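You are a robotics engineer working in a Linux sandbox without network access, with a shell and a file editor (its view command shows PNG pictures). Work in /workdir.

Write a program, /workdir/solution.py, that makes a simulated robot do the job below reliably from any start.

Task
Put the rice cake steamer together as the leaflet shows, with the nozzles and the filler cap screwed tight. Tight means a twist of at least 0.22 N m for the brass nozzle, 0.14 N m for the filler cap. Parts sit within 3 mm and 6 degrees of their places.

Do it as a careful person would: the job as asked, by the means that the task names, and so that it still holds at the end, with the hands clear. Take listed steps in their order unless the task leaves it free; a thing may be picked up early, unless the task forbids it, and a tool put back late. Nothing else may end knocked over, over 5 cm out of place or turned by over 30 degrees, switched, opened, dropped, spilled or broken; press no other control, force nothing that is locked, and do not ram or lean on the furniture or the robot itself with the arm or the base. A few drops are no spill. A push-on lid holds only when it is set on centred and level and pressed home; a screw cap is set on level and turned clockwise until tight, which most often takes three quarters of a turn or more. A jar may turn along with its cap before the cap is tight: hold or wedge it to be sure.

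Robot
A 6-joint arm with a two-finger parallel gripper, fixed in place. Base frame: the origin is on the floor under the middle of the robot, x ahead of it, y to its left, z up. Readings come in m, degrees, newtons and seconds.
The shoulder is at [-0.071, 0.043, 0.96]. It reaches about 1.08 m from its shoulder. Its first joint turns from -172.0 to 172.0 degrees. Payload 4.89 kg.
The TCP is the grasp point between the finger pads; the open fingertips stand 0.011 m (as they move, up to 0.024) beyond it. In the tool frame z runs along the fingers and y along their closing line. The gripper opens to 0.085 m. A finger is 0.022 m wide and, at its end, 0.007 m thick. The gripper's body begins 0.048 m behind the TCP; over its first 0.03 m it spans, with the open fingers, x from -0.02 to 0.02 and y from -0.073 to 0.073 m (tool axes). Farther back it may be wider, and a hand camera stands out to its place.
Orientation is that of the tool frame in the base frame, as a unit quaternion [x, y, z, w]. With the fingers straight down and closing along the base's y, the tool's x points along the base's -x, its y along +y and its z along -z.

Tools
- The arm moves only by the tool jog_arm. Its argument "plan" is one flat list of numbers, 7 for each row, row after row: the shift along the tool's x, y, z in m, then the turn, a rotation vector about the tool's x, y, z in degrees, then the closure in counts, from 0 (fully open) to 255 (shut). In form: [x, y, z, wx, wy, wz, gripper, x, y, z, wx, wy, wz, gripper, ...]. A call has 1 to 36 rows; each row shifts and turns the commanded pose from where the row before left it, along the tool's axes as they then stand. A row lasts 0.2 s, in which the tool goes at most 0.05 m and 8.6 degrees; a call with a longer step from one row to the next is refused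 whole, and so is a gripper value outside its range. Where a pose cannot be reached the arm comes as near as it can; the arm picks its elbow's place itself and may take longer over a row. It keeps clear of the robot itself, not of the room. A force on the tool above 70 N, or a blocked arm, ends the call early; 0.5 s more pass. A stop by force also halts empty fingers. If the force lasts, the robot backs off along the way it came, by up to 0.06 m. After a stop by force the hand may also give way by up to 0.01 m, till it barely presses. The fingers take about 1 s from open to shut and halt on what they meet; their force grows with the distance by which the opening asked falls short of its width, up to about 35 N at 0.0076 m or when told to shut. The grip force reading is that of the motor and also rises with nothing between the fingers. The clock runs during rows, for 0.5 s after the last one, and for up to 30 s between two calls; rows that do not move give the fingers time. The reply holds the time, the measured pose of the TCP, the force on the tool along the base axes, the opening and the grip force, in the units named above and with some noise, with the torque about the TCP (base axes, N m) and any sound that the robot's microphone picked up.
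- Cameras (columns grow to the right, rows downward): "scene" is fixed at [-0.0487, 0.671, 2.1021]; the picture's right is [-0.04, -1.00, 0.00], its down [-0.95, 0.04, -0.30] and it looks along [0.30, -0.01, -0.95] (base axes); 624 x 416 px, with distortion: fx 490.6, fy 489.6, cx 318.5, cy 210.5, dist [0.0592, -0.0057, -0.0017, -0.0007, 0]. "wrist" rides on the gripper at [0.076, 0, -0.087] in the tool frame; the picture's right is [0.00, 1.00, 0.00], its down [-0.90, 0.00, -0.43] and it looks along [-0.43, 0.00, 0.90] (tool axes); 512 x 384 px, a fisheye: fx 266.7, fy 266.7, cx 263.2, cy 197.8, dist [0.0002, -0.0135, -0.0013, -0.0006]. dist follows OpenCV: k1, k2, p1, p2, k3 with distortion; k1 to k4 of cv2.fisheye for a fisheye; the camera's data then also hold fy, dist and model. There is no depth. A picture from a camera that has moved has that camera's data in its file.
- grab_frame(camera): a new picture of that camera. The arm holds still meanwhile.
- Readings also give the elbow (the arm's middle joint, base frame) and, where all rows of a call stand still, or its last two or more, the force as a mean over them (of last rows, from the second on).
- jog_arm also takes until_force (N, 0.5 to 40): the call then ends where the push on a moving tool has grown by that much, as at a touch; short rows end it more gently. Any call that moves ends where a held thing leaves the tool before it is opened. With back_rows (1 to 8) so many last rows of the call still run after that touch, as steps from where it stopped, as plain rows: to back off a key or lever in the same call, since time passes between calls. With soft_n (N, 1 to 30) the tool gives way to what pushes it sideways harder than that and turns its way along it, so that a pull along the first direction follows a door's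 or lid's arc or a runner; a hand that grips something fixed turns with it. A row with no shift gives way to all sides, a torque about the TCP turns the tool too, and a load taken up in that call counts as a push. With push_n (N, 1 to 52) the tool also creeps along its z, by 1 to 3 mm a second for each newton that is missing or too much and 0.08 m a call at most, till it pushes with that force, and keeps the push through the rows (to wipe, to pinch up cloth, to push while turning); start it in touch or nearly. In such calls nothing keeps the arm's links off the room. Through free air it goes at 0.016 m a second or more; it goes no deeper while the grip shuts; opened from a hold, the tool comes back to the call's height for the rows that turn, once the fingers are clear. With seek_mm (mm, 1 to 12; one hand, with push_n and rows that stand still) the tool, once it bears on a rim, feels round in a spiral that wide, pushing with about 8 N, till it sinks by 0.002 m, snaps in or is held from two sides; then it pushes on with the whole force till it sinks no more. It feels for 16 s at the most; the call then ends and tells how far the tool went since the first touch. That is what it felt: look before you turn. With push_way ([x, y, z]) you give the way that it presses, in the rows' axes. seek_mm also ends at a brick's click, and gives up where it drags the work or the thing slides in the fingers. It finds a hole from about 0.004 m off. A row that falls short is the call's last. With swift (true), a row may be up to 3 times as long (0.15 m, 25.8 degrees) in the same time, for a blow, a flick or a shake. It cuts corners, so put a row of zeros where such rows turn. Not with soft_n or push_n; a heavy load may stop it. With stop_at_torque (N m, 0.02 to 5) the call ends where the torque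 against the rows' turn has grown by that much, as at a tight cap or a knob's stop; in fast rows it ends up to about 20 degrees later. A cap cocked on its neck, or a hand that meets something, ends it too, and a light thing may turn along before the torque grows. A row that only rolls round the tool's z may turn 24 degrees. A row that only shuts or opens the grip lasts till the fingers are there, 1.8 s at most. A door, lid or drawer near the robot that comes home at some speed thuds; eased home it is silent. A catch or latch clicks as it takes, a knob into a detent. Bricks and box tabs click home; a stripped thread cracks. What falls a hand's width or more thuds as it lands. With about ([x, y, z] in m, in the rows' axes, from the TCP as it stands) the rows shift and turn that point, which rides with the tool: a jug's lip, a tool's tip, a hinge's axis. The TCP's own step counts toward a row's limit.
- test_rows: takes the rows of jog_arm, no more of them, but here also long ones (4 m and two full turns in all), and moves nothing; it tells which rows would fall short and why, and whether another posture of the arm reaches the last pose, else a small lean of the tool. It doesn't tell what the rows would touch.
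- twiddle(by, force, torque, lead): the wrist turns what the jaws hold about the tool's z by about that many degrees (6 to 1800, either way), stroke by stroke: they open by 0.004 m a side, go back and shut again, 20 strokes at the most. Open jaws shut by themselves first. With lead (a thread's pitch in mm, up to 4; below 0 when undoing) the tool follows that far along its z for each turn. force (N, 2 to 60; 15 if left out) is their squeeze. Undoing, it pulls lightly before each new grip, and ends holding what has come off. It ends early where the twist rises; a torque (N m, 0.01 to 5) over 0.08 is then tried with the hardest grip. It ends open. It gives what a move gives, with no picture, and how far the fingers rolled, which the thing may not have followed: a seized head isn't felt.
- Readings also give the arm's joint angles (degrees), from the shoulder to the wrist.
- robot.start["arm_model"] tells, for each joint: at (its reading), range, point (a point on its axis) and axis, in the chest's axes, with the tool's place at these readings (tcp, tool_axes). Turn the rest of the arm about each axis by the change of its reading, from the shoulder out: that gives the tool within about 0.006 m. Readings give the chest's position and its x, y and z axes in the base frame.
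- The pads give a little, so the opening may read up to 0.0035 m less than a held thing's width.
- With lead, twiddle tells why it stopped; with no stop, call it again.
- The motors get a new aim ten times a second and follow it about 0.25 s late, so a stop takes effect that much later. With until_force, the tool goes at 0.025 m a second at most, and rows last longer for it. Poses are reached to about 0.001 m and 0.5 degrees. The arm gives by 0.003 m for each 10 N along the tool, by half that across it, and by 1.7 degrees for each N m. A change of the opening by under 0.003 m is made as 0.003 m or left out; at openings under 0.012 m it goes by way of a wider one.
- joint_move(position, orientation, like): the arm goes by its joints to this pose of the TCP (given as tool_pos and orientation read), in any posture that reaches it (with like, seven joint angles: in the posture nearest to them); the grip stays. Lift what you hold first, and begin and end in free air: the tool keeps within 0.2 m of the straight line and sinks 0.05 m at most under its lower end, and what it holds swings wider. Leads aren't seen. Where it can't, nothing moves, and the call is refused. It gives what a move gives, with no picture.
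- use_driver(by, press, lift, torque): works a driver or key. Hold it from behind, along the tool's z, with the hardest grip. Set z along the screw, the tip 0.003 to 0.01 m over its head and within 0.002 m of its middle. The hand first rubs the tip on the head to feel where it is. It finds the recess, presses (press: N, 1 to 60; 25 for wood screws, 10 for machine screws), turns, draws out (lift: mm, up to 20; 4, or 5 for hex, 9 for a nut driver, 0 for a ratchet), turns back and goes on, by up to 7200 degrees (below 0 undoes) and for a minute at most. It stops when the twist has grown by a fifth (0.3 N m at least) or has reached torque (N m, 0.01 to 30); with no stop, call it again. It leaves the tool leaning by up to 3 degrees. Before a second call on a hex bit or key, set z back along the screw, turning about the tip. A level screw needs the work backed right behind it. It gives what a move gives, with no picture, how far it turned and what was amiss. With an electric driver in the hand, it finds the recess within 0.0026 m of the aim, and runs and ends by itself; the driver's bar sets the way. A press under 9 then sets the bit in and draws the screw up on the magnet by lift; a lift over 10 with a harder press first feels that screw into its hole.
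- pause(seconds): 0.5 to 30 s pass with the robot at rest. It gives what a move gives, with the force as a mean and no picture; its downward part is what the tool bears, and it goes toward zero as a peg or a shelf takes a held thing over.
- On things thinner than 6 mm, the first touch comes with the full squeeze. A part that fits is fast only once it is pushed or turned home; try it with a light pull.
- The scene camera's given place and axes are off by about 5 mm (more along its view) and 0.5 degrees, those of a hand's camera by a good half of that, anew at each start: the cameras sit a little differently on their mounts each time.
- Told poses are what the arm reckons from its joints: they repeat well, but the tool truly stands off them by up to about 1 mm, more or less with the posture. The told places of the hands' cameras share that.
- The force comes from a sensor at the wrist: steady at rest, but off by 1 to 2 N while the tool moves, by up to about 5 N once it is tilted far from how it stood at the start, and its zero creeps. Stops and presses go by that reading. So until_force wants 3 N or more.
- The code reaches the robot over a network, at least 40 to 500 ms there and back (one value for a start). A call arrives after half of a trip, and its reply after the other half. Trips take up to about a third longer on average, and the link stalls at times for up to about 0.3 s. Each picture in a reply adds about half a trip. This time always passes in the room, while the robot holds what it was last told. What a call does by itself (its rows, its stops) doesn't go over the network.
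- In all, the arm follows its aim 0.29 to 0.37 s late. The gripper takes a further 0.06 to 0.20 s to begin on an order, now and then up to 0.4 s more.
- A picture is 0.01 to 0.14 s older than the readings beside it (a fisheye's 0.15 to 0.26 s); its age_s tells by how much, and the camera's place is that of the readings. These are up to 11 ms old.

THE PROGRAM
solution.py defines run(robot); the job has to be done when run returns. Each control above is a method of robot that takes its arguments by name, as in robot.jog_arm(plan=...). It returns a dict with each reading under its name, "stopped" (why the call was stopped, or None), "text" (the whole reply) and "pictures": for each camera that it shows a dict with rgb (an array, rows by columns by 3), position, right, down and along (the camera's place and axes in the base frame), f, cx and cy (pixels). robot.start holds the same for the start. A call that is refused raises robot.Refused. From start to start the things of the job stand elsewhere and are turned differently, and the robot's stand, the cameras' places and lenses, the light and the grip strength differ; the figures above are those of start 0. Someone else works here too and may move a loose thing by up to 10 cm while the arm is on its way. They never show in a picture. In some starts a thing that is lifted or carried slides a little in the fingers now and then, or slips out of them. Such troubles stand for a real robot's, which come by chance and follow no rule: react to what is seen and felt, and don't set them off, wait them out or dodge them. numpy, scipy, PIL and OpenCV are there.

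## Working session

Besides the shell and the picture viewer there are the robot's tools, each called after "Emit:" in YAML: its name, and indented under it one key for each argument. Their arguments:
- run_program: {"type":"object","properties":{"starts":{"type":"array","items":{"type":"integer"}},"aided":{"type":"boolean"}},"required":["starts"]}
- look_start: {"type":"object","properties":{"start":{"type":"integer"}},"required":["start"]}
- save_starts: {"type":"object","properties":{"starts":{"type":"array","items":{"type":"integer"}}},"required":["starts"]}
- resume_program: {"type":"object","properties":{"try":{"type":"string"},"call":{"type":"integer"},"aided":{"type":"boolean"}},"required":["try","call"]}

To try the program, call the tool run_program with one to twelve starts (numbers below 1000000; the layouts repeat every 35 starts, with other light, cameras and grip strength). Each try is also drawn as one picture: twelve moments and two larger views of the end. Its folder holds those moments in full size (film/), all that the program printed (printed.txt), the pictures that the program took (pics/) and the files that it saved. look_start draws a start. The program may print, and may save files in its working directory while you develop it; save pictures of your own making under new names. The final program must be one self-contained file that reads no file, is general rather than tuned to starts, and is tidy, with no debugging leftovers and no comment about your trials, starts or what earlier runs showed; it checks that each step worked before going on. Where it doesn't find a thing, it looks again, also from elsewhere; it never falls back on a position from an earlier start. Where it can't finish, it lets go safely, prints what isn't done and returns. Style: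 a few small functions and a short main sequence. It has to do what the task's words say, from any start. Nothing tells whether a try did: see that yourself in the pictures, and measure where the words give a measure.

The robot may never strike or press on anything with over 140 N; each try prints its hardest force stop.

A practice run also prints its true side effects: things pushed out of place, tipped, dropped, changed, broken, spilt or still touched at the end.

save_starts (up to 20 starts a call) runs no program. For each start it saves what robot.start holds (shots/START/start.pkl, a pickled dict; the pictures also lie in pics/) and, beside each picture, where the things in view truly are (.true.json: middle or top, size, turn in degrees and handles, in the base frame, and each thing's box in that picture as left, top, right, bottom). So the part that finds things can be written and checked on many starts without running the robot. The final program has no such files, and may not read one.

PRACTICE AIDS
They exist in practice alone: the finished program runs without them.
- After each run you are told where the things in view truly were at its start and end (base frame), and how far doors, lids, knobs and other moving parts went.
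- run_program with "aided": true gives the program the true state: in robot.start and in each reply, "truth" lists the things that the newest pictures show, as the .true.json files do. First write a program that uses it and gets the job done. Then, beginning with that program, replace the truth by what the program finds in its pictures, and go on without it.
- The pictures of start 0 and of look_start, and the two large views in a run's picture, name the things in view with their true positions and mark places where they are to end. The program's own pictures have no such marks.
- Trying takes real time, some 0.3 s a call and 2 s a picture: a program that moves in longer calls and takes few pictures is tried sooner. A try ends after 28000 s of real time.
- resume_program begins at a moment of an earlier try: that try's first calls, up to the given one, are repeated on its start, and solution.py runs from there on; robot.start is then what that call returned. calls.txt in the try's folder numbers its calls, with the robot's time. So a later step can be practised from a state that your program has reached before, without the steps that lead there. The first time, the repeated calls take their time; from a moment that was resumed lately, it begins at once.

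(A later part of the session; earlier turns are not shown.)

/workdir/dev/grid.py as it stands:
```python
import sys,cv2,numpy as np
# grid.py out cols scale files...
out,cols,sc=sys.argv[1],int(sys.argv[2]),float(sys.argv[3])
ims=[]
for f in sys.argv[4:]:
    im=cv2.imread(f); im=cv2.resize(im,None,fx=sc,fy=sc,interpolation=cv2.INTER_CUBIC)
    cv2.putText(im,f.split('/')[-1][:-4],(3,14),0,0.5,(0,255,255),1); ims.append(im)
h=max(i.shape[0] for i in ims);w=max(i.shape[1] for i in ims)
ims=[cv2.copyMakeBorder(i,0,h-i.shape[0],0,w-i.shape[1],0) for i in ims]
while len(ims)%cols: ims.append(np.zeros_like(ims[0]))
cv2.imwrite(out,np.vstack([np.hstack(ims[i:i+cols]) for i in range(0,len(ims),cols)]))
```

Emit:
run_program:
  starts: [0]
  aided: true

```text
start 0: the program ran to its end; ended at 1280 s after 574 calls; force stops 0; side effects: boiler stick is still touched; picture: runs/011_start0/film.png
truly, at the start (base frame, m): steamer boiler middle [0.463, 0.773, 0.788], turned -26.0 degrees; drip dish middle [0.248, 0.969, 0.752], turned -16.0 degrees; bamboo tube middle [0.575, 0.575, 0.799], turned -47.0 degrees; rattan sleeve middle [0.511, 0.515, 0.764], turned -47.0 degrees; bamboo tube middle [0.624, 0.522, 0.799], turned -7.0 degrees; rattan sleeve middle [0.56, 0.463, 0.764], turned -47.0 degrees; bamboo tube middle [0.673, 0.469, 0.799], turned 33.0 degrees; rattan sleeve middle [0.602, 0.415, 0.764], turned 51.0 degrees; push stick middle [0.72, 0.543, 0.813], turned -47.0 degrees; brass nozzle middle [0.11, 0.917, 0.76], turned -41.0 degrees; brass nozzle middle [0.163, 0.871, 0.76], turned -41.0 degrees; brass nozzle middle [0.215, 0.825, 0.76], turned -41.0 degrees; filler cap middle [0.652, 0.617, 0.755], turned -47.0 degrees
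truly, at the end (base frame, m): steamer boiler middle [0.464, 0.774, 0.788], turned -27.0 degrees; drip dish middle [0.462, 0.772, 0.826], turned -27.0 degrees; bamboo tube middle [0.493, 0.727, 0.888], turned -33.0 degrees; rattan sleeve middle [0.487, 0.819, 0.893], turned -55.0 degrees; bamboo tube middle [0.409, 0.769, 0.888], turned 18.0 degrees; rattan sleeve middle [0.41, 0.769, 0.893], turned -22.0 degrees; bamboo tube middle [0.487, 0.82, 0.888], turned 58.0 degrees; rattan sleeve middle [0.493, 0.727, 0.893], turned 74.0 degrees; push stick middle [0.436, 0.869, 0.959], turned -103.0 degrees; brass nozzle middle [0.487, 0.82, 0.837], turned -105.0 degrees; brass nozzle middle [0.409, 0.768, 0.837], turned -134.0 degrees; filler cap middle [0.463, 0.772, 0.833], turned -35.0 degrees; leaflet middle [0.597, 1.004, 0.873], turned -44.0 degrees; drip dish tray middle [0.222, 0.939, 0.747], turned -41.0 degrees
moved [ 0.1  0.1 -0.4] turn [0.  0.  0.1] lean 0.0  [v71]
   held sleeve q 0.75 moved [-0.1 -0.  -0. ] turn [ 0.  -0.1  0. ] lean 0.5 err [ 0.2 -0.7  0.2] tilt 1 [v72]
   off [-0.3  0.4 -0.1] [0.3 0.  0.1]
   t=1206.1 stopped in row 28: the force on the tool changed by as much as was asked; the commanded pose now lies on the row's line, as far along as the tool got
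   down, short by 1.8 t=1206.1 p=[409.2 769.2 911.4] F=[-0.4  1.  -0.4] T=[-0.12 -0.08  0.03] w=43.2 sq=34
   check sleeve q 0.80 moved [ 0.6 -0.5  3.7] turn [ 0.3  0.1 -0. ] lean 0.3 err [ 0.2 -1.7  2.1] tilt 0 [v73]
== saved sleeve done call 538 t=1211 real=6360 cpu=39
plan stick (721,544) cost 12.2 tilt -28 pick slack 147 roll -53 place slack 46 roll 36
   pick stick q 0.82 moved [-0.4 -0.2 -0.2] turn [0. 0. 0.] lean 0.0 err [ 0.3  0.6 -0.8] tilt 0 [v74]
   shut t=1229.5 p=[718.2 538.7 875.7] F=[-0.6  1.2 -1.2] T=[-0.07 -0.1  -0.07] w=14.1 sq=35
   held stick q 0.95 moved [-0.2  3.   1.3] turn [0.3 0.  0. ] lean 0.3 err [0.9 2.1 0.9] tilt 0 [v75]
   held stick q 0.97 moved [-0.  1. -0.] turn [0.  0.1 0. ] lean 0.3 err [2.8 1.  0.5] tilt 0 [v76]
   boiler boiler q 0.76 moved [ 0.9 -0.5  0.5] turn [0. 0. 0.] lean 0.0  [v77]
   held stick q 0.89 moved [-0.9 -1.1 -0.4] turn [-0.4  0.8 -0. ] lean 1.1 err [3.3 0.7 0.5] tilt 0 [v78]
   off [-0.5  0.1  0.6] [ 0.1  0.  -0.2]
   t=1250.9 stopped in row 20: the force on the tool changed by as much as was asked; the commanded pose now lies on the row's line, as far along as the tool got
   down, short by 9.1 t=1250.9 p=[432.2 868.  889.5] F=[-0.7  1.1 -0.1] T=[-0.08 -0.35 -0.14] w=13.6 sq=35
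   held stick q 0.92 moved [-2.   0.1 -0.6] turn [-0.4  1.4  0.1] lean 1.5 err [ 2.9  0.8 -0.8] tilt 1 [v79]
   off [ 0.3  0.3 -0.2] [ 0.   0.1 -0.1]
   t=1264.4 stopped in row 20: the force on the tool changed by as much as was asked; the commanded pose now lies on the row's line, as far along as the tool got
   down, short by 8.9 t=1264.4 p=[431.1 866.8 889.7] F=[-2.1  2.  -0.5] T=[-0.14 -0.39 -0.21] w=13.6 sq=35
   held stick q 0.99 moved [-1.1 -0.2 -0.4] turn [-0.4  1.2  0. ] lean 1.3 err [ 3.5  1.1 -1.4] tilt 2 [v80]
   off [ 0.4 -0.2 -0.2] [0.2 0.  0. ]
   t=1275.7 stopped in row 20: the force on the tool changed by as much as was asked; the commanded pose now lies on the row's line, as far along as the tool got
   down, short by 8.5 t=1275.7 p=[430.4 866.4 889.5] F=[-1.7  2.5 -0.6] T=[-0.14 -0.38 -0.23] w=13.6 sq=35
Not done: the stick does not go on its seat
```

```bash
cd /workdir; cat $(ls -d runs/* | tail -1)/printed.txt | cut -c1-170 | head -150
```

```text
scene [0.4506 0.7783 0.74  ] 0.1983165293931961
boiler [0.4603 0.7714 0.74  ] 0.8526813983917236
calibration [ 1.44 -0.11 -0.6   0.    0.    0.01  0.02 -1.02 -2.36 -0.3  -0.25 -0.26] [0.4617 0.7713 0.7394] 0.9609211683273315
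   loose cap(652.2,616.3) tube(623.6,521.7) tube(574.6,574.5) tube(672.8,468.7) sleeve(602.1,414.0) stick(720.2,543.7)
   loose dish(248.3,969.3) nozzle(162.9,871.8) nozzle(215.6,825.5) nozzle(110.3,917.6) cap(652.2,616.3) tube(623.6,521.7) tube(574.6,574.5) tube(672.8,468.7) sleeve(602.1
   loose dish(248.3,969.3) nozzle(162.9,871.8) nozzle(215.6,825.5) nozzle(110.3,917.6) cap(652.0,616.6) tube(623.8,522.1) tube(574.6,574.8) tube(673.0,469.4) sleeve(602.1
   loose dish(248.5,969.6) nozzle(109.8,918.2) nozzle(215.3,825.5) nozzle(162.5,871.7) cap(652.0,616.6) tube(623.8,522.1) tube(574.6,574.8) tube(673.0,469.4) sleeve(602.1
   loose dish(248.5,969.6) nozzle(109.8,918.2) nozzle(215.3,825.5) nozzle(162.5,871.7) cap(651.8,616.9) tube(672.7,469.0) tube(623.4,522.0) tube(573.9,575.0) sleeve(510.5
   loose dish(248.5,969.1) nozzle(215.8,825.4) nozzle(110.0,917.8) nozzle(162.7,871.5) cap(651.8,616.9) tube(672.7,469.0) tube(623.4,522.0) tube(573.9,575.0) sleeve(510.5
== saved surveyed call 25 t=82 real=218 cpu=13
plan dish (249,969) cost 5.8 tilt -12 pick slack 33 roll -74 place slack 140 roll -83
   pick dish q 0.99 moved [0.1 0.3 0.3] turn [ 0.   0.  -0.1] lean 0.0 err [ 0.7  0.4 -0.3] tilt 0 [v7]
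   shut t=100.5 p=[205.1 902.6 773.9] F=[ 0.5 -0.6  0.7] T=[-0.1   0.1   0.03] w=4.0 sq=32
   held dish q 0.98 moved [-0.4 -0.6 -0.8] turn [-0.2  0.6  0.2] lean 0.7 err [ 1.   0.9 -1. ] tilt 0 [v8]
   held dish q 0.93 moved [ 0.1 -0.1  0.3] turn [ 0.   0.1 -0. ] lean 0.4 err [ 0.3 -0.4 -0.7] tilt 1 [v9]
   boiler boiler q 0.88 moved [-0.2 -0.1 -0.1] turn [ 0.   0.  -0.1] lean 0.0  [v10]
   held dish q 0.98 moved [-0.2 -0.  -0.3] turn [-0.3 -0.1 -0.1] lean 0.4 err [ 0.4  0.7 -0.2] tilt 1 [v11]
   off [0.4 0.5 0.1] [ 0.1 -0.2  0. ]
   t=116.1 stopped in row 15: the force on the tool changed by as much as was asked; the commanded pose now lies on the row's line, as far along as the tool got
   down, short by 0.6 t=116.1 p=[407.6 713.5 848.1] F=[ 0.  -0.5 -1.8] T=[-0.05  0.14  0.02] w=4.0 sq=32
   check dish q 1.00 moved [ 0.   1.8 -1.5] turn [ 0.1 -0.1 -0. ] lean 0.1 err [ 0.5  1.9 -2.1] tilt 0 [v12]
== saved dish done call 48 t=120 real=362 cpu=15
plan nozzle (110,918) cost 5.9 tilt -12 pick slack 37 roll -64 place slack 43 roll -31
   pick nozzle q 0.97 moved [ 0.  -0.3  0.1] turn [0. 0. 0.] lean 0.0 err [ 0.1  0.5 -0.5] tilt 0 [v13]
   shut t=136.4 p=[112.4 915.2 784.2] F=[ 0.3 -0.1 -0.6] T=[0.07 0.07 0.02] w=22.1 sq=35
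   held nozzle q 0.86 moved [ 0.   0.4 -0.1] turn [-0.  -0.2 -0. ] lean 0.2 err [-0.2  1.  -0.6] tilt 0 [v14]
   held nozzle q 0.95 moved [0.  0.5 0. ] turn [ 1.1 -0.1  0. ] lean 1.0 err [ 0.1  0.8 -0.7] tilt 0 [v15]
   boiler boiler q 0.89 moved [ 0.1 -0.1  0.1] turn [0. 0. 0.] lean 0.0  [v16]
   held nozzle q 0.95 moved [ 0.   0.5 -0.5] turn [-0.7  0.1  0. ] lean 0.7 err [ 0.5  1.3 -1.1] tilt 1 [v17]
   off [ 0.   0.2 -0. ] [-0.1  0.2  0. ]
   t=152.7 stopped in row 11: the force on the tool changed by as much as was asked; the commanded pose now lies on the row's line, as far along as the tool got
   down, short by -0.4 t=152.7 p=[485.  815.8 866.4] F=[-0.3 -0.2 -1.9] T=[ 0.   -0.01  0.01] w=22.1 sq=35
== saved set call 67 t=153 real=483 cpu=16
   first turn t=155.8 p=[482.8 816.7 866.3] F=[ 1.9  0.7 -2.4] T=[ 0.08 -0.06  0.01] w=22.1 sq=35
   stroke 140 tilt 16.0 height 0.004496294477927099
   stroke -0.025 t=176.2 p=[480.3 818.  865.6] F=[-3.2  0.1  0.1] T=[-0.06  0.06 -0.02] w=22.1 sq=35
   open -0.064 t=178.8 p=[481.9 817.8 866. ] F=[-1.1  0.6  0.5] T=[-0.06 -0.13 -0.06] w=31.7 sq=0
   stroke -0.036 t=194.7 p=[481.3 818.2 864.5] F=[-1.   1.   0.6] T=[-0.02 -0.07 -0.03] w=22.1 sq=34
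   open -0.043 t=197.1 p=[481.3 818.2 864.5] F=[-0.6  0.5  0.8] T=[-0.04 -0.06 -0.04] w=31.7 sq=0
   stroke 0.007 t=213.0 p=[481.7 818.2 864. ] F=[-4.5 -0.7 -0.1] T=[ 0.   -0.09  0.01] w=22.1 sq=35
   open -0.043 t=215.4 p=[483.  818.2 864.9] F=[-0.9  0.6  0.1] T=[-0.06 -0.13 -0.04] w=31.7 sq=0
   stroke -0.001 t=231.0 p=[482.1 818.3 863.3] F=[ 2.4  1.  -0.5] T=[-0.01 -0.07  0.  ] w=22.1 sq=35
   open -0.042 t=233.6 p=[481.8 817.7 863.9] F=[-0.5  0.4  0.3] T=[-0.04 -0.06 -0.04] w=31.7 sq=0
   stroke 0.000 t=249.7 p=[482.4 818.5 862.8] F=[2.6 0.8 0. ] T=[ 0.   -0.04  0.  ] w=22.1 sq=35
   open -0.042 t=251.9 p=[481.3 818.3 864. ] F=[-0.6  0.3 -0.2] T=[ 0.   -0.1  -0.04] w=31.7 sq=0
   stroke -0.024 t=268.7 p=[481.9 818.2 861.9] F=[3.1 2.1 0.2] T=[-0.04 -0.09 -0.02] w=22.1 sq=35
   open -0.053 t=271.5 p=[481.9 818.2 861.9] F=[-0.6  0.5  0.3] T=[-0.05 -0.08 -0.05] w=31.7 sq=0
   stroke -0.015 t=287.3 p=[481.7 818.2 861.3] F=[3.2 2.3 1.4] T=[-0.03 -0.07 -0.01] w=22.1 sq=35
   open -0.064 t=289.9 p=[481.8 818.1 861.3] F=[-0.9  0.7  0.2] T=[-0.07 -0.13 -0.06] w=31.7 sq=0
   stroke -0.055 t=306.7 p=[481.7 818.1 860.8] F=[-4.3 -0.3 -1.5] T=[-0.03 -0.1  -0.05] w=22.1 sq=35
   open -0.043 t=309.7 p=[482.1 818.4 861.3] F=[-0.7  0.6  0.3] T=[-0.06 -0.08 -0.04] w=31.7 sq=0
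   t=325.3 stopped in row 26: the torque grew by the amount asked; the commanded pose is now the measured one
   stroke -0.172 t=325.3 p=[482.  816.6 861.5] F=[-0.2  0.5  0.7] T=[-0.08 -0.12 -0.17] w=21.1 sq=35
   nudge 0.178 t=326.6 p=[482.  816.6 861.5] F=[-0.5  0.3  0.3] T=[-0.08 -0.12  0.18] w=21.1 sq=35
   nudge 0.218 t=328.1 p=[482.  816.8 861.5] F=[-0.1  0.5  0.5] T=[-0.02 -0.1   0.22] w=21.6 sq=35
   nudge 0.256 t=329.4 p=[481.8 816.9 861.5] F=[-1.1  0.3  0.2] T=[-0.1  -0.12  0.26] w=21.6 sq=35
   nudge 0.246 t=330.7 p=[481.7 817.1 861.5] F=[-1.   0.3  0.9] T=[-0.13 -0.02  0.25] w=21.6 sq=35
   nudge 0.247 t=332.0 p=[481.9 817.1 861.6] F=[0.4 1.2 0.3] T=[-0.13 -0.05  0.25] w=22.1 sq=34
   nudge 0.146 t=333.3 p=[481.8 817.2 861.6] F=[-0.8  0.7  0.8] T=[-0.17 -0.04  0.15] w=22.1 sq=34
   nudge 0.137 t=334.6 p=[481.9 817.5 861.6] F=[-0.5  0.6  0.4] T=[-0.13 -0.04  0.14] w=22.1 sq=35
   nudge 0.127 t=335.9 p=[481.5 817.5 861.6] F=[0.1 0.7 0.1] T=[-0.05 -0.13  0.13] w=22.1 sq=35
   open -0.076 t=338.2 p=[481.5 817.5 861.6] F=[-1.   1.  -0.2] T=[-0.11 -0.14 -0.07] w=31.7 sq=0
   t=348.7 stopped in row 2: the torque grew by the amount asked; the commanded pose is now the measured one
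   stroke -0.203 t=348.7 p=[488.4 816.4 861.2] F=[ 1.   1.3 -0.4] T=[-0.08  0.09 -0.21] w=22.1 sq=35
   nudge 0.164 t=350.0 p=[488.3 816.4 861.2] F=[0.1 1.3 0.2] T=[-0.18  0.1   0.16] w=22.1 sq=35
   nudge 0.074 t=351.3 p=[488.2 816.2 861.1] F=[ 0.4  1.1 -0.6] T=[0.   0.02 0.07] w=22.1 sq=35
   nudge 0.093 t=352.6 p=[488.1 816.2 861.1] F=[ 0.4  0.6 -0.3] T=[-0.15  0.15  0.09] w=22.1 sq=35
   nudge 0.053 t=353.9 p=[488.  816.1 861.1] F=[ 0.3  0.9 -0.3] T=[-0.17  0.16  0.05] w=21.6 sq=34
   nudge 0.051 t=355.2 p=[487.9 816.  861.1] F=[ 0.   0.4 -0.3] T=[ 0.07 -0.01  0.05] w=21.6 sq=35
   nudge 0.275 t=356.5 p=[487.7 816.1 861.1] F=[0.2 1.8 0.3] T=[-0.15  0.17  0.27] w=21.1 sq=35
   nudge 0.293 t=357.8 p=[487.7 815.8 861.1] F=[ 0.7  0.1 -0.4] T=[-0.04  0.02  0.29] w=21.6 sq=35
   open 0.030 t=360.1 p=[487.7 815.7 861.1] F=[-0.1  0.  -0.5] T=[-0.01  0.03  0.03] w=30.7 sq=0
   check nozzle q 0.88 moved [ 0.3  1.  -1.3] turn [ 0.1 -0.  -0. ] lean 0.1 err [-0.2  1.5 -1.8] tilt 0 [v18]
== saved nozzle done call 171 t=362 real=1587 cpu=17
plan nozzle (216,825) cost 3.7 tilt 0 pick slack 85 roll -70 place slack 69 roll -94
   pick nozzle q 0.96 moved [-0.  -0.3  0. ] turn [0. 0. 0.] lean 0.0 err [ 0.8  0.1 -0.6] tilt 0 [v19]
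   shut t=377.5 p=[215.9 825.  782.2] F=[-0.6  0.9  1. ] T=[-0.12 -0.05  0.03] w=22.1 sq=34
   held nozzle q 0.89 moved [0.3 0.5 0. ] turn [0.5 0.6 0. ] lean 0.8 err [-0.1 -0.5 -0. ] tilt 0 [v20]
   held nozzle q 0.88 moved [-0.5  0.2 -0.3] turn [0.2 0.2 0. ] lean 0.5 err [ 0.5  0.2 -0.6] tilt 1 [v21]
   boiler boiler q 0.85 moved [0.5 0.1 0.1] turn [ 0.   0.  -0.4] lean 0.0  [v22]
   held nozzle q 0.95 moved [-0.  -0.1 -0.2] turn [-0.  -0.1  0. ] lean 0.2 err [-0.4 -0.4 -0.7] tilt 1 [v23]
   off [-0.2 -0.3  0.3] [-0.1 -0.2 -0.1]
   t=391.5 stopped in row 11: the force on the tool changed by as much as was asked; the commanded pose now lies on the row's line, as far along as the tool got
   down, short by -0.4 t=391.5 p=[491.5 725.3 864.3] F=[-0.4  1.1 -1.9] T=[-0.15 -0.01  0.04] w=22.1 sq=34
== saved set call 189 t=392 real=1688 cpu=19
   first turn t=395.0 p=[491.5 725.3 864.1] F=[-0.4  0.3 -2.8] T=[-0.1   0.    0.04] w=22.1 sq=35
   stroke 328 tilt 0.0 height 0.004352668026502138
   stroke 0.040 t=436.8 p=[491.5 725.8 862.5] F=[-0.5  0.2 -3.5] T=[-0.13 -0.02  0.04] w=21.6 sq=35
   open 0.020 t=439.9 p=[491.3 725.8 864. ] F=[0.  0.6 0.2] T=[-0.09  0.02  0.02] w=30.7 sq=0
   stroke 0.040 t=479.5 p=[491.4 725.9 860.7] F=[-0.9  0.3 -3.7] T=[-0.05 -0.12  0.04] w=22.1 sq=34
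   open 0.009 t=482.5 p=[491.2 725.8 861.4] F=[-0.6  0.9 -0.2] T=[-0.13 -0.09  0.01] w=31.2 sq=0
   stroke 0.051 t=519.8 p=[492.3 726.7 859. ] F=[ 0.5  4.2 -0.5] T=[-0.05 -0.07  0.05] w=22.1 sq=35
   open 0.010 t=521.9 p=[492.  725.5 860.9] F=[-0.2  0.7 -0.5] T=[-0.09 -0.03  0.01] w=31.7 sq=0
   t=543.6 stopped in row 34: the torque grew by the amount asked; the commanded pose is now the measured one
   stroke -0.070 t=543.6 p=[492.2 726.3 858.9] F=[-1.   0.4 -0.4] T=[-0.01 -0.08 -0.07] w=22.1 sq=34
   nudge 0.310 t=544.9 p=[492.2 726.3 858.9] F=[-0.8  0.8 -0.5] T=[-0.09 -0.12  0.31] w=22.1 sq=35
   open 0.030 t=547.2 p=[492.2 726.3 858.9] F=[-1.1  0.5 -0.5] T=[-0.08 -0.15  0.03] w=31.2 sq=0
   check nozzle q 0.91 moved [ 0.5  0.8 -1.4] turn [ 0. -0.  0.] lean 0.0 err [ 0.4  0.8 -1.9] tilt 0 [v24]
== saved nozzle done call 237 t=549 real=2645 cpu=20
plan nozzle (163,872) cost 4.6 tilt 0 pick slack 47 roll -35 place slack 71 roll 33
   pick nozzle q 0.96 moved [ 0.3 -0.1  0. ] turn [0. 0. 0.] lean 0.0 err [ 0.   0.4 -0.6] tilt 0 [v25]
   shut t=565.7 p=[163.  871.1 782.2] F=[-0.7  0.5  0.5] T=[-0.07 -0.13  0.02] w=22.1 sq=35
   held nozzle q 0.83 moved [-0.2  0.4 -0.1] turn [ 0.3  0.1 -0. ] lean 0.3 err [-0.1  0.  -0.4] tilt 0 [v26]
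   held nozzle q 0.93 moved [0.3 0.1 0.6] turn [ 0.2 -0.8 -0. ] lean 1.1 err [ 0.7 -0.1 -0.8] tilt 0 [v27]
   boiler boiler q 0.89 moved [ 0.2 -0.   0.2] turn [0.  0.  0.4] lean 0.0  [v28]
   held nozzle q 0.92 moved [-0.4 -0.2 -0.1] turn [-0.1  0.1  0. ] lean 0.1 err [-0.  -0.3 -0.1] tilt 1 [v29]
   off [-0.5  0.2  0.4] [ 0.   0.1 -0. ]
   t=581.4 stopped in row 12: the force on the tool changed by as much as was asked; the commanded pose now lies on the row's line, as far along as the tool got
   down, short by 0.3 t=581.4 p=[408.3 767.7 864.4] F=[-1.   0.6 -0.3] T=[-0.12 -0.16  0.04] w=22.1 sq=35
== saved set call 256 t=581 real=2766 cpu=21
   first turn t=584.5 p=[408.2 767.6 864.2] F=[ 0.4  2.4 -0.1] T=[-0.34  0.    0.02] w=22.1 sq=35
   stroke 328 tilt 8.537736562175269e-07 height 0.005065509215463337
   stroke 0.030 t=625.0 p=[408.4 767.5 863.2] F=[-1.1 -0.4 -3.4] T=[-0.05 -0.14  0.03] w=22.1 sq=35
   open 0.010 t=628.3 p=[408.2 767.4 864.1] F=[-0.8  0.4 -0.1] T=[-0.05 -0.11  0.01] w=31.7 sq=0
   stroke 0.042 t=664.1 p=[408.2 768.1 861.1] F=[-4.2 -0.6 -0.2] T=[-0.02 -0.12  0.04] w=22.1 sq=35
   open 0.010 t=666.3 p=[408.7 768.1 862.4] F=[-0.8  0.2 -0.6] T=[-0.03 -0.12  0.01] w=31.2 sq=0
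   stroke 0.000 t=708.2 p=[408.4 768.1 860.2] F=[-0.3 -0.1 -3.9] T=[-0.02  0.04  0.  ] w=21.6 sq=35
   open 0.020 t=711.2 p=[408.6 767.5 860.9] F=[-1.1  0.4 -0.3] T=[-0.05 -0.15  0.02] w=30.7 sq=0
   t=736.1 stopped in row 32: the torque grew by the amount asked; the commanded pose is now the measured one
   stroke -0.010 t=736.1 p=[408.3 767.9 859.5] F=[-0.6  0.3 -0.1] T=[-0.02 -0.08 -0.01] w=21.6 sq=35
   nudge 0.040 t=737.4 p=[408.3 767.9 859.5] F=[-0.3  0.4 -0.4] T=[ 0.   -0.08  0.04] w=21.6 sq=35
   nudge 0.100 t=738.7 p=[408.3 767.9 859.5] F=[-0.6 -0.3  0. ] T=[ 0.02 -0.12  0.1 ] w=21.6 sq=36
   nudge 0.180 t=740.0 p=[408.3 767.9 859.5] F=[-0.5  0.1 -0.3] T=[ 0.03 -0.06  0.18] w=21.6 sq=35
   nudge 0.220 t=741.3 p=[408.3 767.9 859.5] F=[-0.6  0.1  0. ] T=[-0.03 -0.18  0.22] w=21.1 sq=35
   nudge 0.260 t=742.6 p=[408.3 768.  859.5] F=[-0.2  0.5 -0.1] T=[ 0.01 -0.07  0.26] w=21.6 sq=35
   nudge 0.390 t=743.9 p=[408.3 768.  859.5] F=[-0.5  0.6 -0.4] T=[-0.07 -0.07  0.39] w=21.6 sq=35
   open 0.020 t=746.0 p=[408.3 768.  859.5] F=[-0.7  0.5 -0.1] T=[-0.08 -0.11  0.02] w=30.7 sq=0
   check nozzle q 0.94 moved [ 0.2  1.1 -2. ] turn [-0.  -0.1 -0. ] lean 0.1 err [ 0.7  0.7 -2.2] tilt 0 [v30]
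== saved nozzle done call 309 t=748 real=3883 cpu=22
plan cap (652,617) cost 6.1 tilt 0 pick slack 71 roll 137 place slack 46 roll 110
   pick cap q 0.98 moved [ 0.3  0.1 -0.1] turn [0. 0. 0.] lean 0.0 err [ 0.1  0.  -0.7] tilt 0 [v31]
   shut t=767.9 p=[651.9 617.4 774. ] F=[-0.5  0.3  0.4] T=[-0.03 -0.07  0.04] w=31.7 sq=35
   held cap q 1.00 moved [-0.2 -1.4 -1.1] turn [-0.9  0.1  0. ] lean 0.9 err [-0.1 -1.3 -2.4] tilt 0 [v32]
   held cap q 0.84 moved [ 0.6 -0.4 -0.7] turn [-0.3 -0.2 -0. ] lean 0.5 err [ 1.  -1.  -2.4] tilt 1 [v33]
   boiler boiler q 0.92 moved [ 0.2  0.6 -0.3] turn [ 0.   0.  -0.3] lean 0.0  [v34]
   held cap q 0.93 moved [-0.5  0.4  0.5] turn [0.5 0.4 0. ] lean 0.8 err [ 0.8 -0.1 -1.6] tilt 2 [v35]
   off [-0.2  0.2  0.2] [0.1 0.2 0.1]
   t=781.8 stopped in row 9: the force on the tool changed by as much as was asked; the commanded pose now lies on the row's line, as far along as the tool got
   down, short by 8.2 t=781.8 p=[461.9 772.5 863.7] F=[-0.7 -0.3 -0.1] T=[ 0.04 -0.07 -0.01] w=31.7 sq=35
   held cap q 0.93 moved [-0.  -0.3  0.1] turn [-0.5 -0.3  0. ] lean 0.8 err [ 0.8 -0.9 -1.8] tilt 0 [v36]
   off [ 0.   0.5 -0.3] [-0.3 -0.1  0.1]
   t=790.0 stopped in row 9: the force on the tool changed by as much as was asked; the commanded pose now lies on the row's line, as far along as the tool got
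   down, short by 7.8 t=790.0 p=[461.7 773.  863.1] F=[-0.7  0.  -0.5] T=[-0.08 -0.06  0.02] w=31.7 sq=35
== saved set call 335 t=790 real=4064 cpu=24
   first turn t=793.1 p=[462.8 773.  863.5] F=[-0.9  0.4 -1. ] T=[-0.05 -0.12  0.01] w=31.7 sq=35
   stroke 328 tilt 0.0 height 0.013171456507255486
   stroke 0.020 t=839.0 p=[462.6 771.6 860.7] F=[-1.3 -1.1 -6.7] T=[-0.04 -0.15  0.02] w=31.2 sq=34
   open 0.020 t=843.1 p=[462.4 771.7 859.5] F=[-1.   0.4  0.1] T=[-0.06 -0.14  0.02] w=41.3 sq=0
   stroke 0.051 t=878.1 p=[462.5 772.1 858.8] F=[-3.8  0.8 -0.7] T=[-0.05  0.12  0.05] w=32.0 sq=35
   open 0.010 t=880.5 p=[463.  772.1 860.2] F=[-0.7  0.2 -0.7] T=[-0.03 -0.11  0.01] w=40.8 sq=0
```

```bash
cd /workdir; cat runs/011_start0/printed.txt | cut -c1-140 | tail -n +151 | grep -v "stopped in row" | head -100
```

```text
   stroke 0.020 t=918.0 p=[462.3 771.7 857.5] F=[-0.4  0.4 -0.7] T=[-0.07  0.04  0.02] w=32.0 sq=35
   open 0.020 t=921.1 p=[462.6 772.  858.5] F=[-0.3  0.3 -0.7] T=[-0.03 -0.05  0.02] w=40.8 sq=0
   stroke -0.081 t=943.0 p=[462.5 771.  857.1] F=[-0.7  0.3 -1.3] T=[-0.06 -0.05 -0.08] w=31.2 sq=35
   nudge 0.130 t=944.3 p=[462.4 771.  857.1] F=[-0.4  0.3 -1. ] T=[-0.05 -0.04  0.13] w=31.2 sq=35
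   nudge 0.099 t=945.6 p=[462.4 771.  857.1] F=[-1.   0.3 -1.9] T=[-0.04 -0.14  0.1 ] w=31.2 sq=35
   nudge 0.169 t=946.9 p=[462.4 771.  857.1] F=[-0.7  0.4 -1.1] T=[-0.04 -0.1   0.17] w=31.2 sq=34
   nudge 0.160 t=948.2 p=[462.4 771.  857.1] F=[-0.3  0.7 -1. ] T=[-0.08 -0.04  0.16] w=31.2 sq=35
   nudge 0.180 t=949.5 p=[462.5 771.1 857.1] F=[-0.4  0.1 -0.7] T=[-0.03 -0.07  0.18] w=31.2 sq=35
   nudge 0.219 t=950.8 p=[462.4 771.1 857.1] F=[-0.9  0.  -0.8] T=[-0.01 -0.12  0.22] w=31.2 sq=35
   open 0.019 t=953.0 p=[462.5 771.1 857.1] F=[-1.   0.  -0.4] T=[-0.02 -0.14  0.02] w=41.6 sq=0
   check cap q 1.00 moved [0.3 0.5 1.3] turn [-0.2  0.  -0. ] lean 0.2 err [ 0.   0.2 -2.2] tilt 0 [v37]
== saved cap done call 389 t=955 real=5250 cpu=25
plan tube (673,469) cost 5.0 tilt -16 pick slack 215 roll -24 place slack 45 roll -20
   pick tube q 0.96 moved [ 0.3  0.7 -0. ] turn [0. 0. 0.] lean 0.0 err [ 0.   0.8 -0.6] tilt 0 [v38]
   shut t=973.2 p=[671.  467.3 848.7] F=[-0.9  0.6  1.3] T=[-0.04 -0.11 -0.05] w=32.8 sq=35
   held tube q 0.92 moved [ 0.9  0.6 -0.3] turn [ 0.1 -0.1 -0. ] lean 0.1 err [ 0.1  0.9 -0.2] tilt 0 [v39]
   held tube q 0.95 moved [ 0.  -0.3  0.1] turn [-0.1  0.  -0. ] lean 0.2 err [ 0.   0.8 -0.7] tilt 0 [v40]
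   boiler boiler q 0.94 moved [-0.   0.1 -0.2] turn [ 0.   0.  -0.1] lean 0.0  [v41]
   held tube q 0.98 moved [ 0.3 -0.6 -0.1] turn [-0.2 -0.  -0. ] lean 0.0 err [ 0.2  0.7 -0.9] tilt 0 [v42]
   off [ 0.3 -0.4 -0.4] [-0.  0.  0.]
   down, short by 0.2 t=990.8 p=[485.3 816.3 938. ] F=[-0.8  0.8 -1.7] T=[-0.03 -0.14 -0.04] w=32.8 sq=35
   check tube q 0.96 moved [ 0.2  0.5 -0.7] turn [ 0.  -0.1  0. ] lean 0.1 err [ 0.9  0.5 -1.4] tilt 0 [v43]
== saved tube done call 414 t=996 real=5446 cpu=27
plan tube (574,575) cost 0.1 tilt 0 pick slack 145 roll -32 place slack 51 roll -33
   pick tube q 0.97 moved [1.1 0.  0. ] turn [0. 0. 0.] lean 0.0 err [ 0.   0.  -0.6] tilt 0 [v44]
   shut t=1011.5 p=[574.8 575.  846.5] F=[-0.6  0.6 -0.6] T=[-0.08 -0.11  0.04] w=33.9 sq=34
   held tube q 0.98 moved [-0.3 -0.1  0.2] turn [ 0.2 -0.  -0. ] lean 0.2 err [-0.4 -0.2  0.1] tilt 0 [v45]
   held tube q 0.93 moved [ 0.1 -0.1  0.2] turn [0.1 0.2 0. ] lean 0.6 err [-0.  -0.3  0.3] tilt 0 [v46]
   boiler boiler q 0.88 moved [ 0.2  0.1 -0.1] turn [0.  0.  0.1] lean 0.0  [v47]
   held tube q 0.91 moved [ 0.  -0.3 -0.4] turn [-0.1  0.  -0. ] lean 0.1 err [-0.1  0.1 -0.1] tilt 0 [v48]
   off [ 0.4  0.2 -0.6] [-0.   0.1  0.1]
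   down, short by 0.5 t=1029.6 p=[492.6 727.9 935.8] F=[-1.   0.5 -0.4] T=[-0.03 -0.15  0.04] w=33.9 sq=35
   check tube q 0.94 moved [0.2 0.7 0.4] turn [0.4 0.1 0. ] lean 0.4 err [-0.1  0.2 -0.4] tilt 0 [v49]
== saved tube done call 439 t=1034 real=5626 cpu=29
plan tube (623,522) cost 0.0 tilt 0 pick slack 148 roll -37 place slack 52 roll -37
   pick tube q 0.97 moved [ 0.6  0.1 -0. ] turn [0. 0. 0.] lean 0.0 err [ 0.   0.1 -0.6] tilt 0 [v50]
   shut t=1050.1 p=[623.6 522.1 846.7] F=[-0.6  0.6 -0.6] T=[-0.1  -0.07  0.04] w=32.8 sq=34
   held tube q 0.97 moved [0.1 0.5 0.1] turn [ 0.3 -0.1 -0. ] lean 0.3 err [-0.3  0.4 -0.1] tilt 0 [v51]
   held tube q 0.93 moved [ 0.3 -0.2  0.4] turn [-0.1  0.1  0. ] lean 0.1 err [ 0.1  0.2 -0.5] tilt 0 [v52]
   boiler boiler q 0.87 moved [ 0.6 -0.1  0. ] turn [0.  0.  0.2] lean 0.0  [v53]
   held tube q 0.88 moved [-0.4 -0.5 -0.4] turn [-0.1  0.   0. ] lean 0.1 err [-0.4  0.  -0.3] tilt 0 [v54]
   off [ 0.1 -0.3  0.1] [-0.   0.1 -0.1]
   down, short by 0.5 t=1071.9 p=[409.1 768.2 935.9] F=[-0.7  0.8 -0.1] T=[-0.11 -0.11  0.05] w=32.8 sq=34
   check tube q 0.96 moved [-0.3  1.4 -0.4] turn [0.2 0.2 0. ] lean 0.3 err [ 0.5  0.5 -1.3] tilt 0 [v55]
== saved tube done call 464 t=1076 real=5815 cpu=32
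plan sleeve (510,515) cost 6.5 tilt -16 pick slack 303 roll -46 place slack 51 roll -20
   pick sleeve q 0.85 moved [0.8 0.2 0.1] turn [0. 0. 0.] lean 0.0 err [ 0.3  0.4 -0.5] tilt 0 [v56]
   shut t=1093.0 p=[510.5 512.9 785.5] F=[-0.7  0.7 -1.3] T=[-0.04 -0.1  -0.02] w=44.0 sq=34
   held sleeve q 0.78 moved [0.1 0.3 0.2] turn [0.4 0.  0. ] lean 0.4 err [ 0.3  0.4 -0.5] tilt 0 [v57]
   held sleeve q 0.75 moved [ 0.1  0.8 -1.9] turn [-0.9  0.4  0. ] lean 0.8 err [ 1.1  1.3 -2.1] tilt 0 [v58]
   boiler boiler q 0.84 moved [-0.4  0.5 -0.5] turn [ 0.   0.  -0.2] lean 0.0  [v59]
   held sleeve q 0.71 moved [-0.2 -0.5  0.7] turn [-0.   0.1  0. ] lean 0.2 err [ 0.4  0.7 -1.4] tilt 1 [v60]
   off [0.3 0.3 0.2] [ 0.2  0.1 -0.3]
   down, short by 0.4 t=1114.8 p=[486.  816.7 914.9] F=[-0.8  1.5 -0.6] T=[-0.14 -0.11 -0.04] w=44.0 sq=34
   check sleeve q 0.85 moved [ 0.2 -1.6  1.9] turn [ 0.2 -0.   0. ] lean 0.2 err [ 0.3 -0.2  0.6] tilt 0 [v61]
== saved sleeve done call 488 t=1120 real=5990 cpu=34
plan sleeve (602,414) cost 1.7 tilt 0 pick slack 244 roll -64 place slack 57 roll -63
   pick sleeve q 0.89 moved [0.7 0.3 0.1] turn [0. 0. 0.] lean 0.0 err [ 0.7 -0.5 -0.5] tilt 0 [v62]
   shut t=1138.0 p=[602.2 415.1 782.8] F=[-0.9  0.5 -0.7] T=[-0.08 -0.14  0.04] w=43.5 sq=34
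   held sleeve q 0.74 moved [ 0.1 -0.1  0.6] turn [0.5 0.1 0. ] lean 0.5 err [-0.   0.2 -0.5] tilt 0 [v63]
   held sleeve q 0.72 moved [ 0.   0.  -0.4] turn [0.2 0.3 0. ] lean 0.0 err [ 0.8 -0.5 -0.3] tilt 1 [v64]
   boiler boiler q 0.83 moved [ 0.4 -0.1  0.1] turn [ 0.   0.  -0.1] lean 0.0  [v65]
   held sleeve q 0.71 moved [-0.2 -0.1  0.4] turn [-0.4 -0.  -0. ] lean 0.3 err [-0.   0.3  0.2] tilt 1 [v66]
   off [-0.4  0.4 -0. ] [-0.3 -0.   0. ]
   down, short by 1.2 t=1160.1 p=[492.8 727.9 911.7] F=[-0.3  0.3 -0.2] T=[-0.05 -0.06  0.05] w=43.5 sq=34
   check sleeve q 0.81 moved [ 0.9 -0.1  2.3] turn [ 0.1  0.1 -0. ] lean 0.1 err [ 1.  -0.1  1.1] tilt 0 [v67]
== saved sleeve done call 512 t=1165 real=6130 cpu=36
plan sleeve (560,462) cost 1.3 tilt 0 pick slack 246 roll -59 place slack 58 roll -57
   pick sleeve q 0.84 moved [0.8 0.1 0.1] turn [0. 0. 0.] lean 0.0 err [ 0.5 -0.5 -0.5] tilt 0 [v68]
   shut t=1181.6 p=[560.3 462.4 781.8] F=[-0.2  1.1 -0.2] T=[-0.16 -0.03  0.05] w=43.2 sq=35
   held sleeve q 0.73 moved [0.4 0.3 0.7] turn [0.8 0.3 0. ] lean 0.8 err [ 0.7 -0.7  0.7] tilt 0 [v69]
   held sleeve q 0.72 moved [-0.1 -0.1 -0.5] turn [0.2 0.1 0. ] lean 0.5 err [ 0.  -0.2 -0.5] tilt 1 [v70]
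   boiler boiler q 0.83 moved [ 0.1  0.1 -0.4] turn [0.  0.  0.1] lean 0.0  [v71]
   held sleeve q 0.75 moved [-0.1 -0.  -0. ] turn [ 0.  -0.1  0. ] lean 0.5 err [ 0.2 -0.7  0.2] tilt 1 [v72]
   off [-0.3  0.4 -0.1] [0.3 0.  0.1]
   down, short by 1.8 t=1206.1 p=[409.2 769.2 911.4] F=[-0.4  1.  -0.4] T=[-0.12 -0.08  0.03] w=43.2 sq=34
   check sleeve q 0.80 moved [ 0.6 -0.5  3.7] turn [ 0.3  0.1 -0. ] lean 0.3 err [ 0.2 -1.7  2.1] tilt 0 [v73]
== saved sleeve done call 538 t=1211 real=6360 cpu=39
plan stick (721,544) cost 12.2 tilt -28 pick slack 147 roll -53 place slack 46 roll 36
   pick stick q 0.82 moved [-0.4 -0.2 -0.2] turn [0. 0. 0.] lean 0.0 err [ 0.3  0.6 -0.8] tilt 0 [v74]
   shut t=1229.5 p=[718.2 538.7 875.7] F=[-0.6  1.2 -1.2] T=[-0.07 -0.1  -0.07] w=14.1 sq=35
   held stick q 0.95 moved [-0.2  3.   1.3] turn [0.3 0.  0. ] lean 0.3 err [0.9 2.1 0.9] tilt 0 [v75]
   held stick q 0.97 moved [-0.  1. -0.] turn [0.  0.1 0. ] lean 0.3 err [2.8 1.  0.5] tilt 0 [v76]
   boiler boiler q 0.76 moved [ 0.9 -0.5  0.5] turn [0. 0. 0.] lean 0.0  [v77]
   held stick q 0.89 moved [-0.9 -1.1 -0.4] turn [-0.4  0.8 -0. ] lean 1.1 err [3.3 0.7 0.5] tilt 0 [v78]
   off [-0.5  0.1  0.6] [ 0.1  0.  -0.2]
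   down, short by 9.1 t=1250.9 p=[432.2 868.  889.5] F=[-0.7  1.1 -0.1] T=[-0.08 -0.35 -0.14] w=13.6 sq=35
   held stick q 0.92 moved [-2.   0.1 -0.6] turn [-0.4  1.4  0.1] lean 1.5 err [ 2.9  0.8 -0.8] tilt 1 [v79]
   off [ 0.3  0.3 -0.2] [ 0.   0.1 -0.1]
   down, short by 8.9 t=1264.4 p=[431.1 866.8 889.7] F=[-2.1  2.  -0.5] T=[-0.14 -0.39 -0.21] w=13.6 sq=35
   held stick q 0.99 moved [-1.1 -0.2 -0.4] turn [-0.4  1.2  0. ] lean 1.3 err [ 3.5  1.1 -1.4] tilt 2 [v80]
   off [ 0.4 -0.2 -0.2] [0.2 0.  0. ]
   down, short by 8.5 t=1275.7 p=[430.4 866.4 889.5] F=[-1.7  2.5 -0.6] T=[-0.14 -0.38 -0.23] w=13.6 sq=35
Not done: the stick does not go on its seat
```

View /workdir/runs/011_start0/film.png

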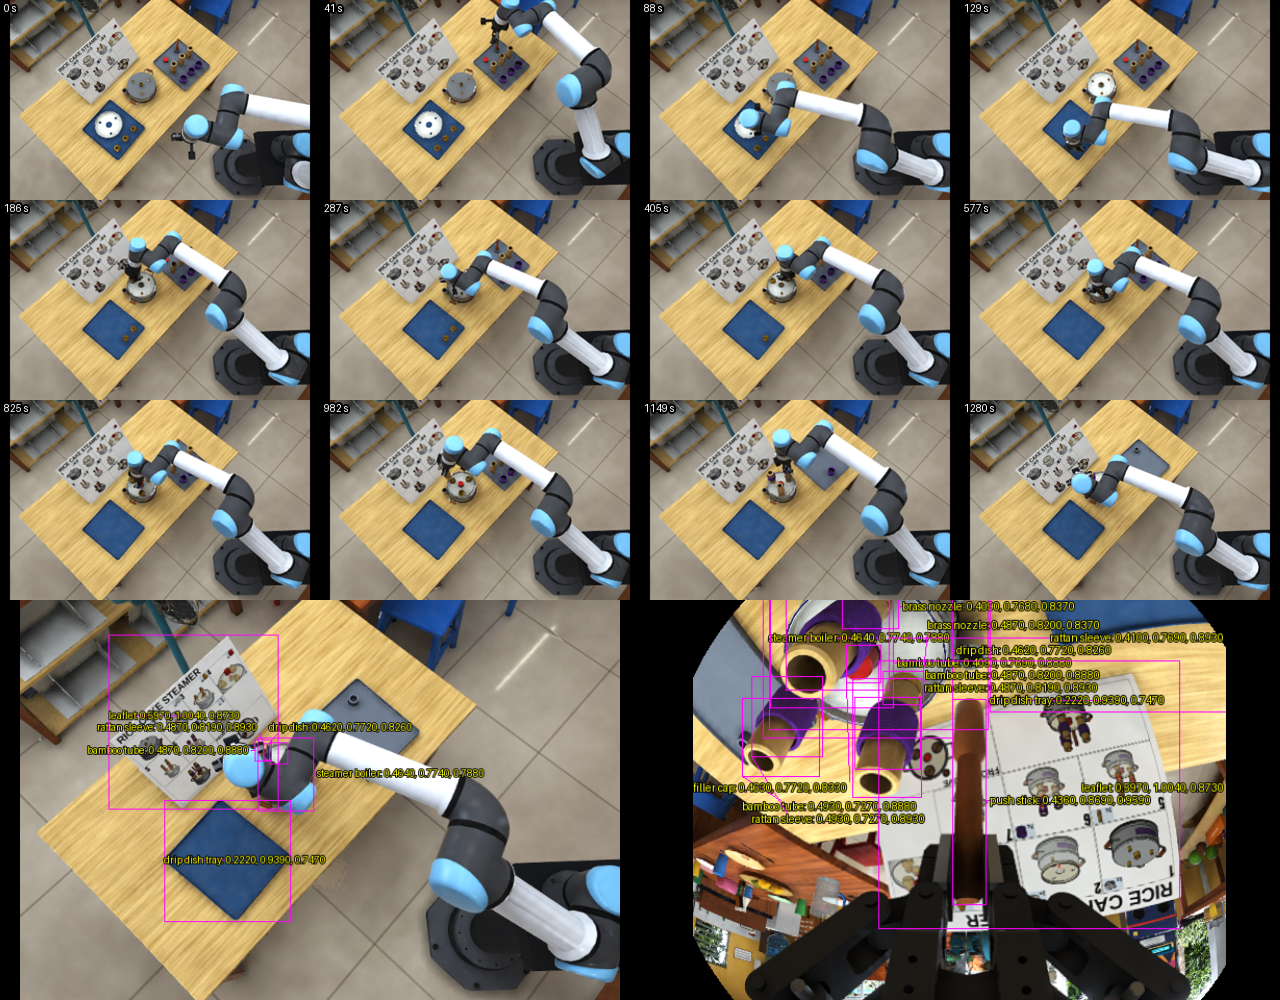

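```bash
cd /workdir; python3 - <<'EOF'
L=[l.split() for l in open('runs/011_start0/calls.txt') if l[0].isdigit()]
t=[float(l[1]) for l in L]
def show(a,b): print(' '.join('%s:%s%.1f'%(L[i][0],L[i][3][0],t[i]-t[i-1]) for i in range(a,b)))
show(1,25);print();show(66,105);print();show(171,237);print();show(414,439)
EOF
head -3 runs/011_start0/calls.txt; nproc; uptime
```

```text
2:g0.1 3:j4.3 4:g0.1 5:j4.6 6:g0.1 7:j5.0 8:g0.0 9:j8.0 10:j2.7 11:g0.1 12:j5.0 13:g0.1 14:j4.9 15:g0.1 16:j7.9 17:g0.1 18:j8.1 19:g0.1 20:j7.6 21:g0.1 22:j9.0 23:g0.1 24:j8.1 25:g0.1

67:j2.9 68:j3.1 69:j1.3 70:j1.1 71:j1.6 72:j4.5 73:j1.3 74:j1.1 75:j1.3 76:j1.1 77:j7.1 78:j1.5 79:j1.1 80:j4.0 81:j0.9 82:j1.1 83:j1.3 84:j1.1 85:j7.5 86:j1.3 87:j1.1 88:j4.1 89:j0.9 90:j1.1 91:j1.2 92:j1.1 93:j7.5 94:j1.3 95:j1.1 96:j4.1 97:j0.9 98:j1.1 99:j1.3 100:j1.1 101:j7.1 102:j1.5 103:j1.1 104:j4.1 105:j0.8

172:j1.7 173:j1.1 174:j5.1 175:g0.1 176:j1.4 177:j1.1 178:j2.5 179:j1.3 180:j1.1 181:j1.7 182:g0.1 183:j5.1 184:g0.1 185:j1.7 186:j1.1 187:g0.1 188:j1.3 189:j2.8 190:j3.5 191:j1.3 192:j1.1 193:j1.5 194:j5.1 195:j1.3 196:j1.3 197:j1.1 198:j14.4 199:j12.7 200:j2.0 201:j2.0 202:j1.1 203:j7.9 204:j1.5 205:j1.1 206:j1.1 207:j1.1 208:j1.4 209:j1.1 210:j12.3 211:j8.8 212:j3.3 213:j1.9 214:j1.1 215:j7.9 216:j1.5 217:j1.1 218:j1.1 219:j1.3 220:j1.1 221:j13.1 222:j8.1 223:j2.1 224:j1.0 225:j1.1 226:j7.9 227:j1.5 228:j1.1 229:j1.1 230:j1.3 231:j1.1 232:j7.7 233:j1.3 234:j1.2 235:j1.1 236:j1.9 237:g0.1

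415:j1.8 416:j1.1 417:j4.9 418:g0.1 419:j1.4 420:j1.1 421:j3.1 422:j1.4 423:j1.1 424:j1.7 425:g0.1 426:j4.6 427:g0.1 428:j2.2 429:j1.1 430:j1.1 431:j1.1 432:j1.1 433:g0.0 434:j1.4 435:j3.6 436:j1.3 437:j1.1 438:j2.3 439:g0.1
1 6.2 s jog_arm
2 6.3 s grab_frame
3 10.6 s jog_arm
2
 12:33:28 up  4:01,  0 users,  load average: 0.07, 0.03, 0.01
```

```bash
cd /workdir; R=runs/011_start0; python3 dev/grid.py dev/a.png 3 0.62 $R/v035*.jpg $R/v058*.jpg $R/v073*.jpg $R/v074*.jpg $R/v077*.jpg $R/v078*.jpg
```

```text
(no output)
```

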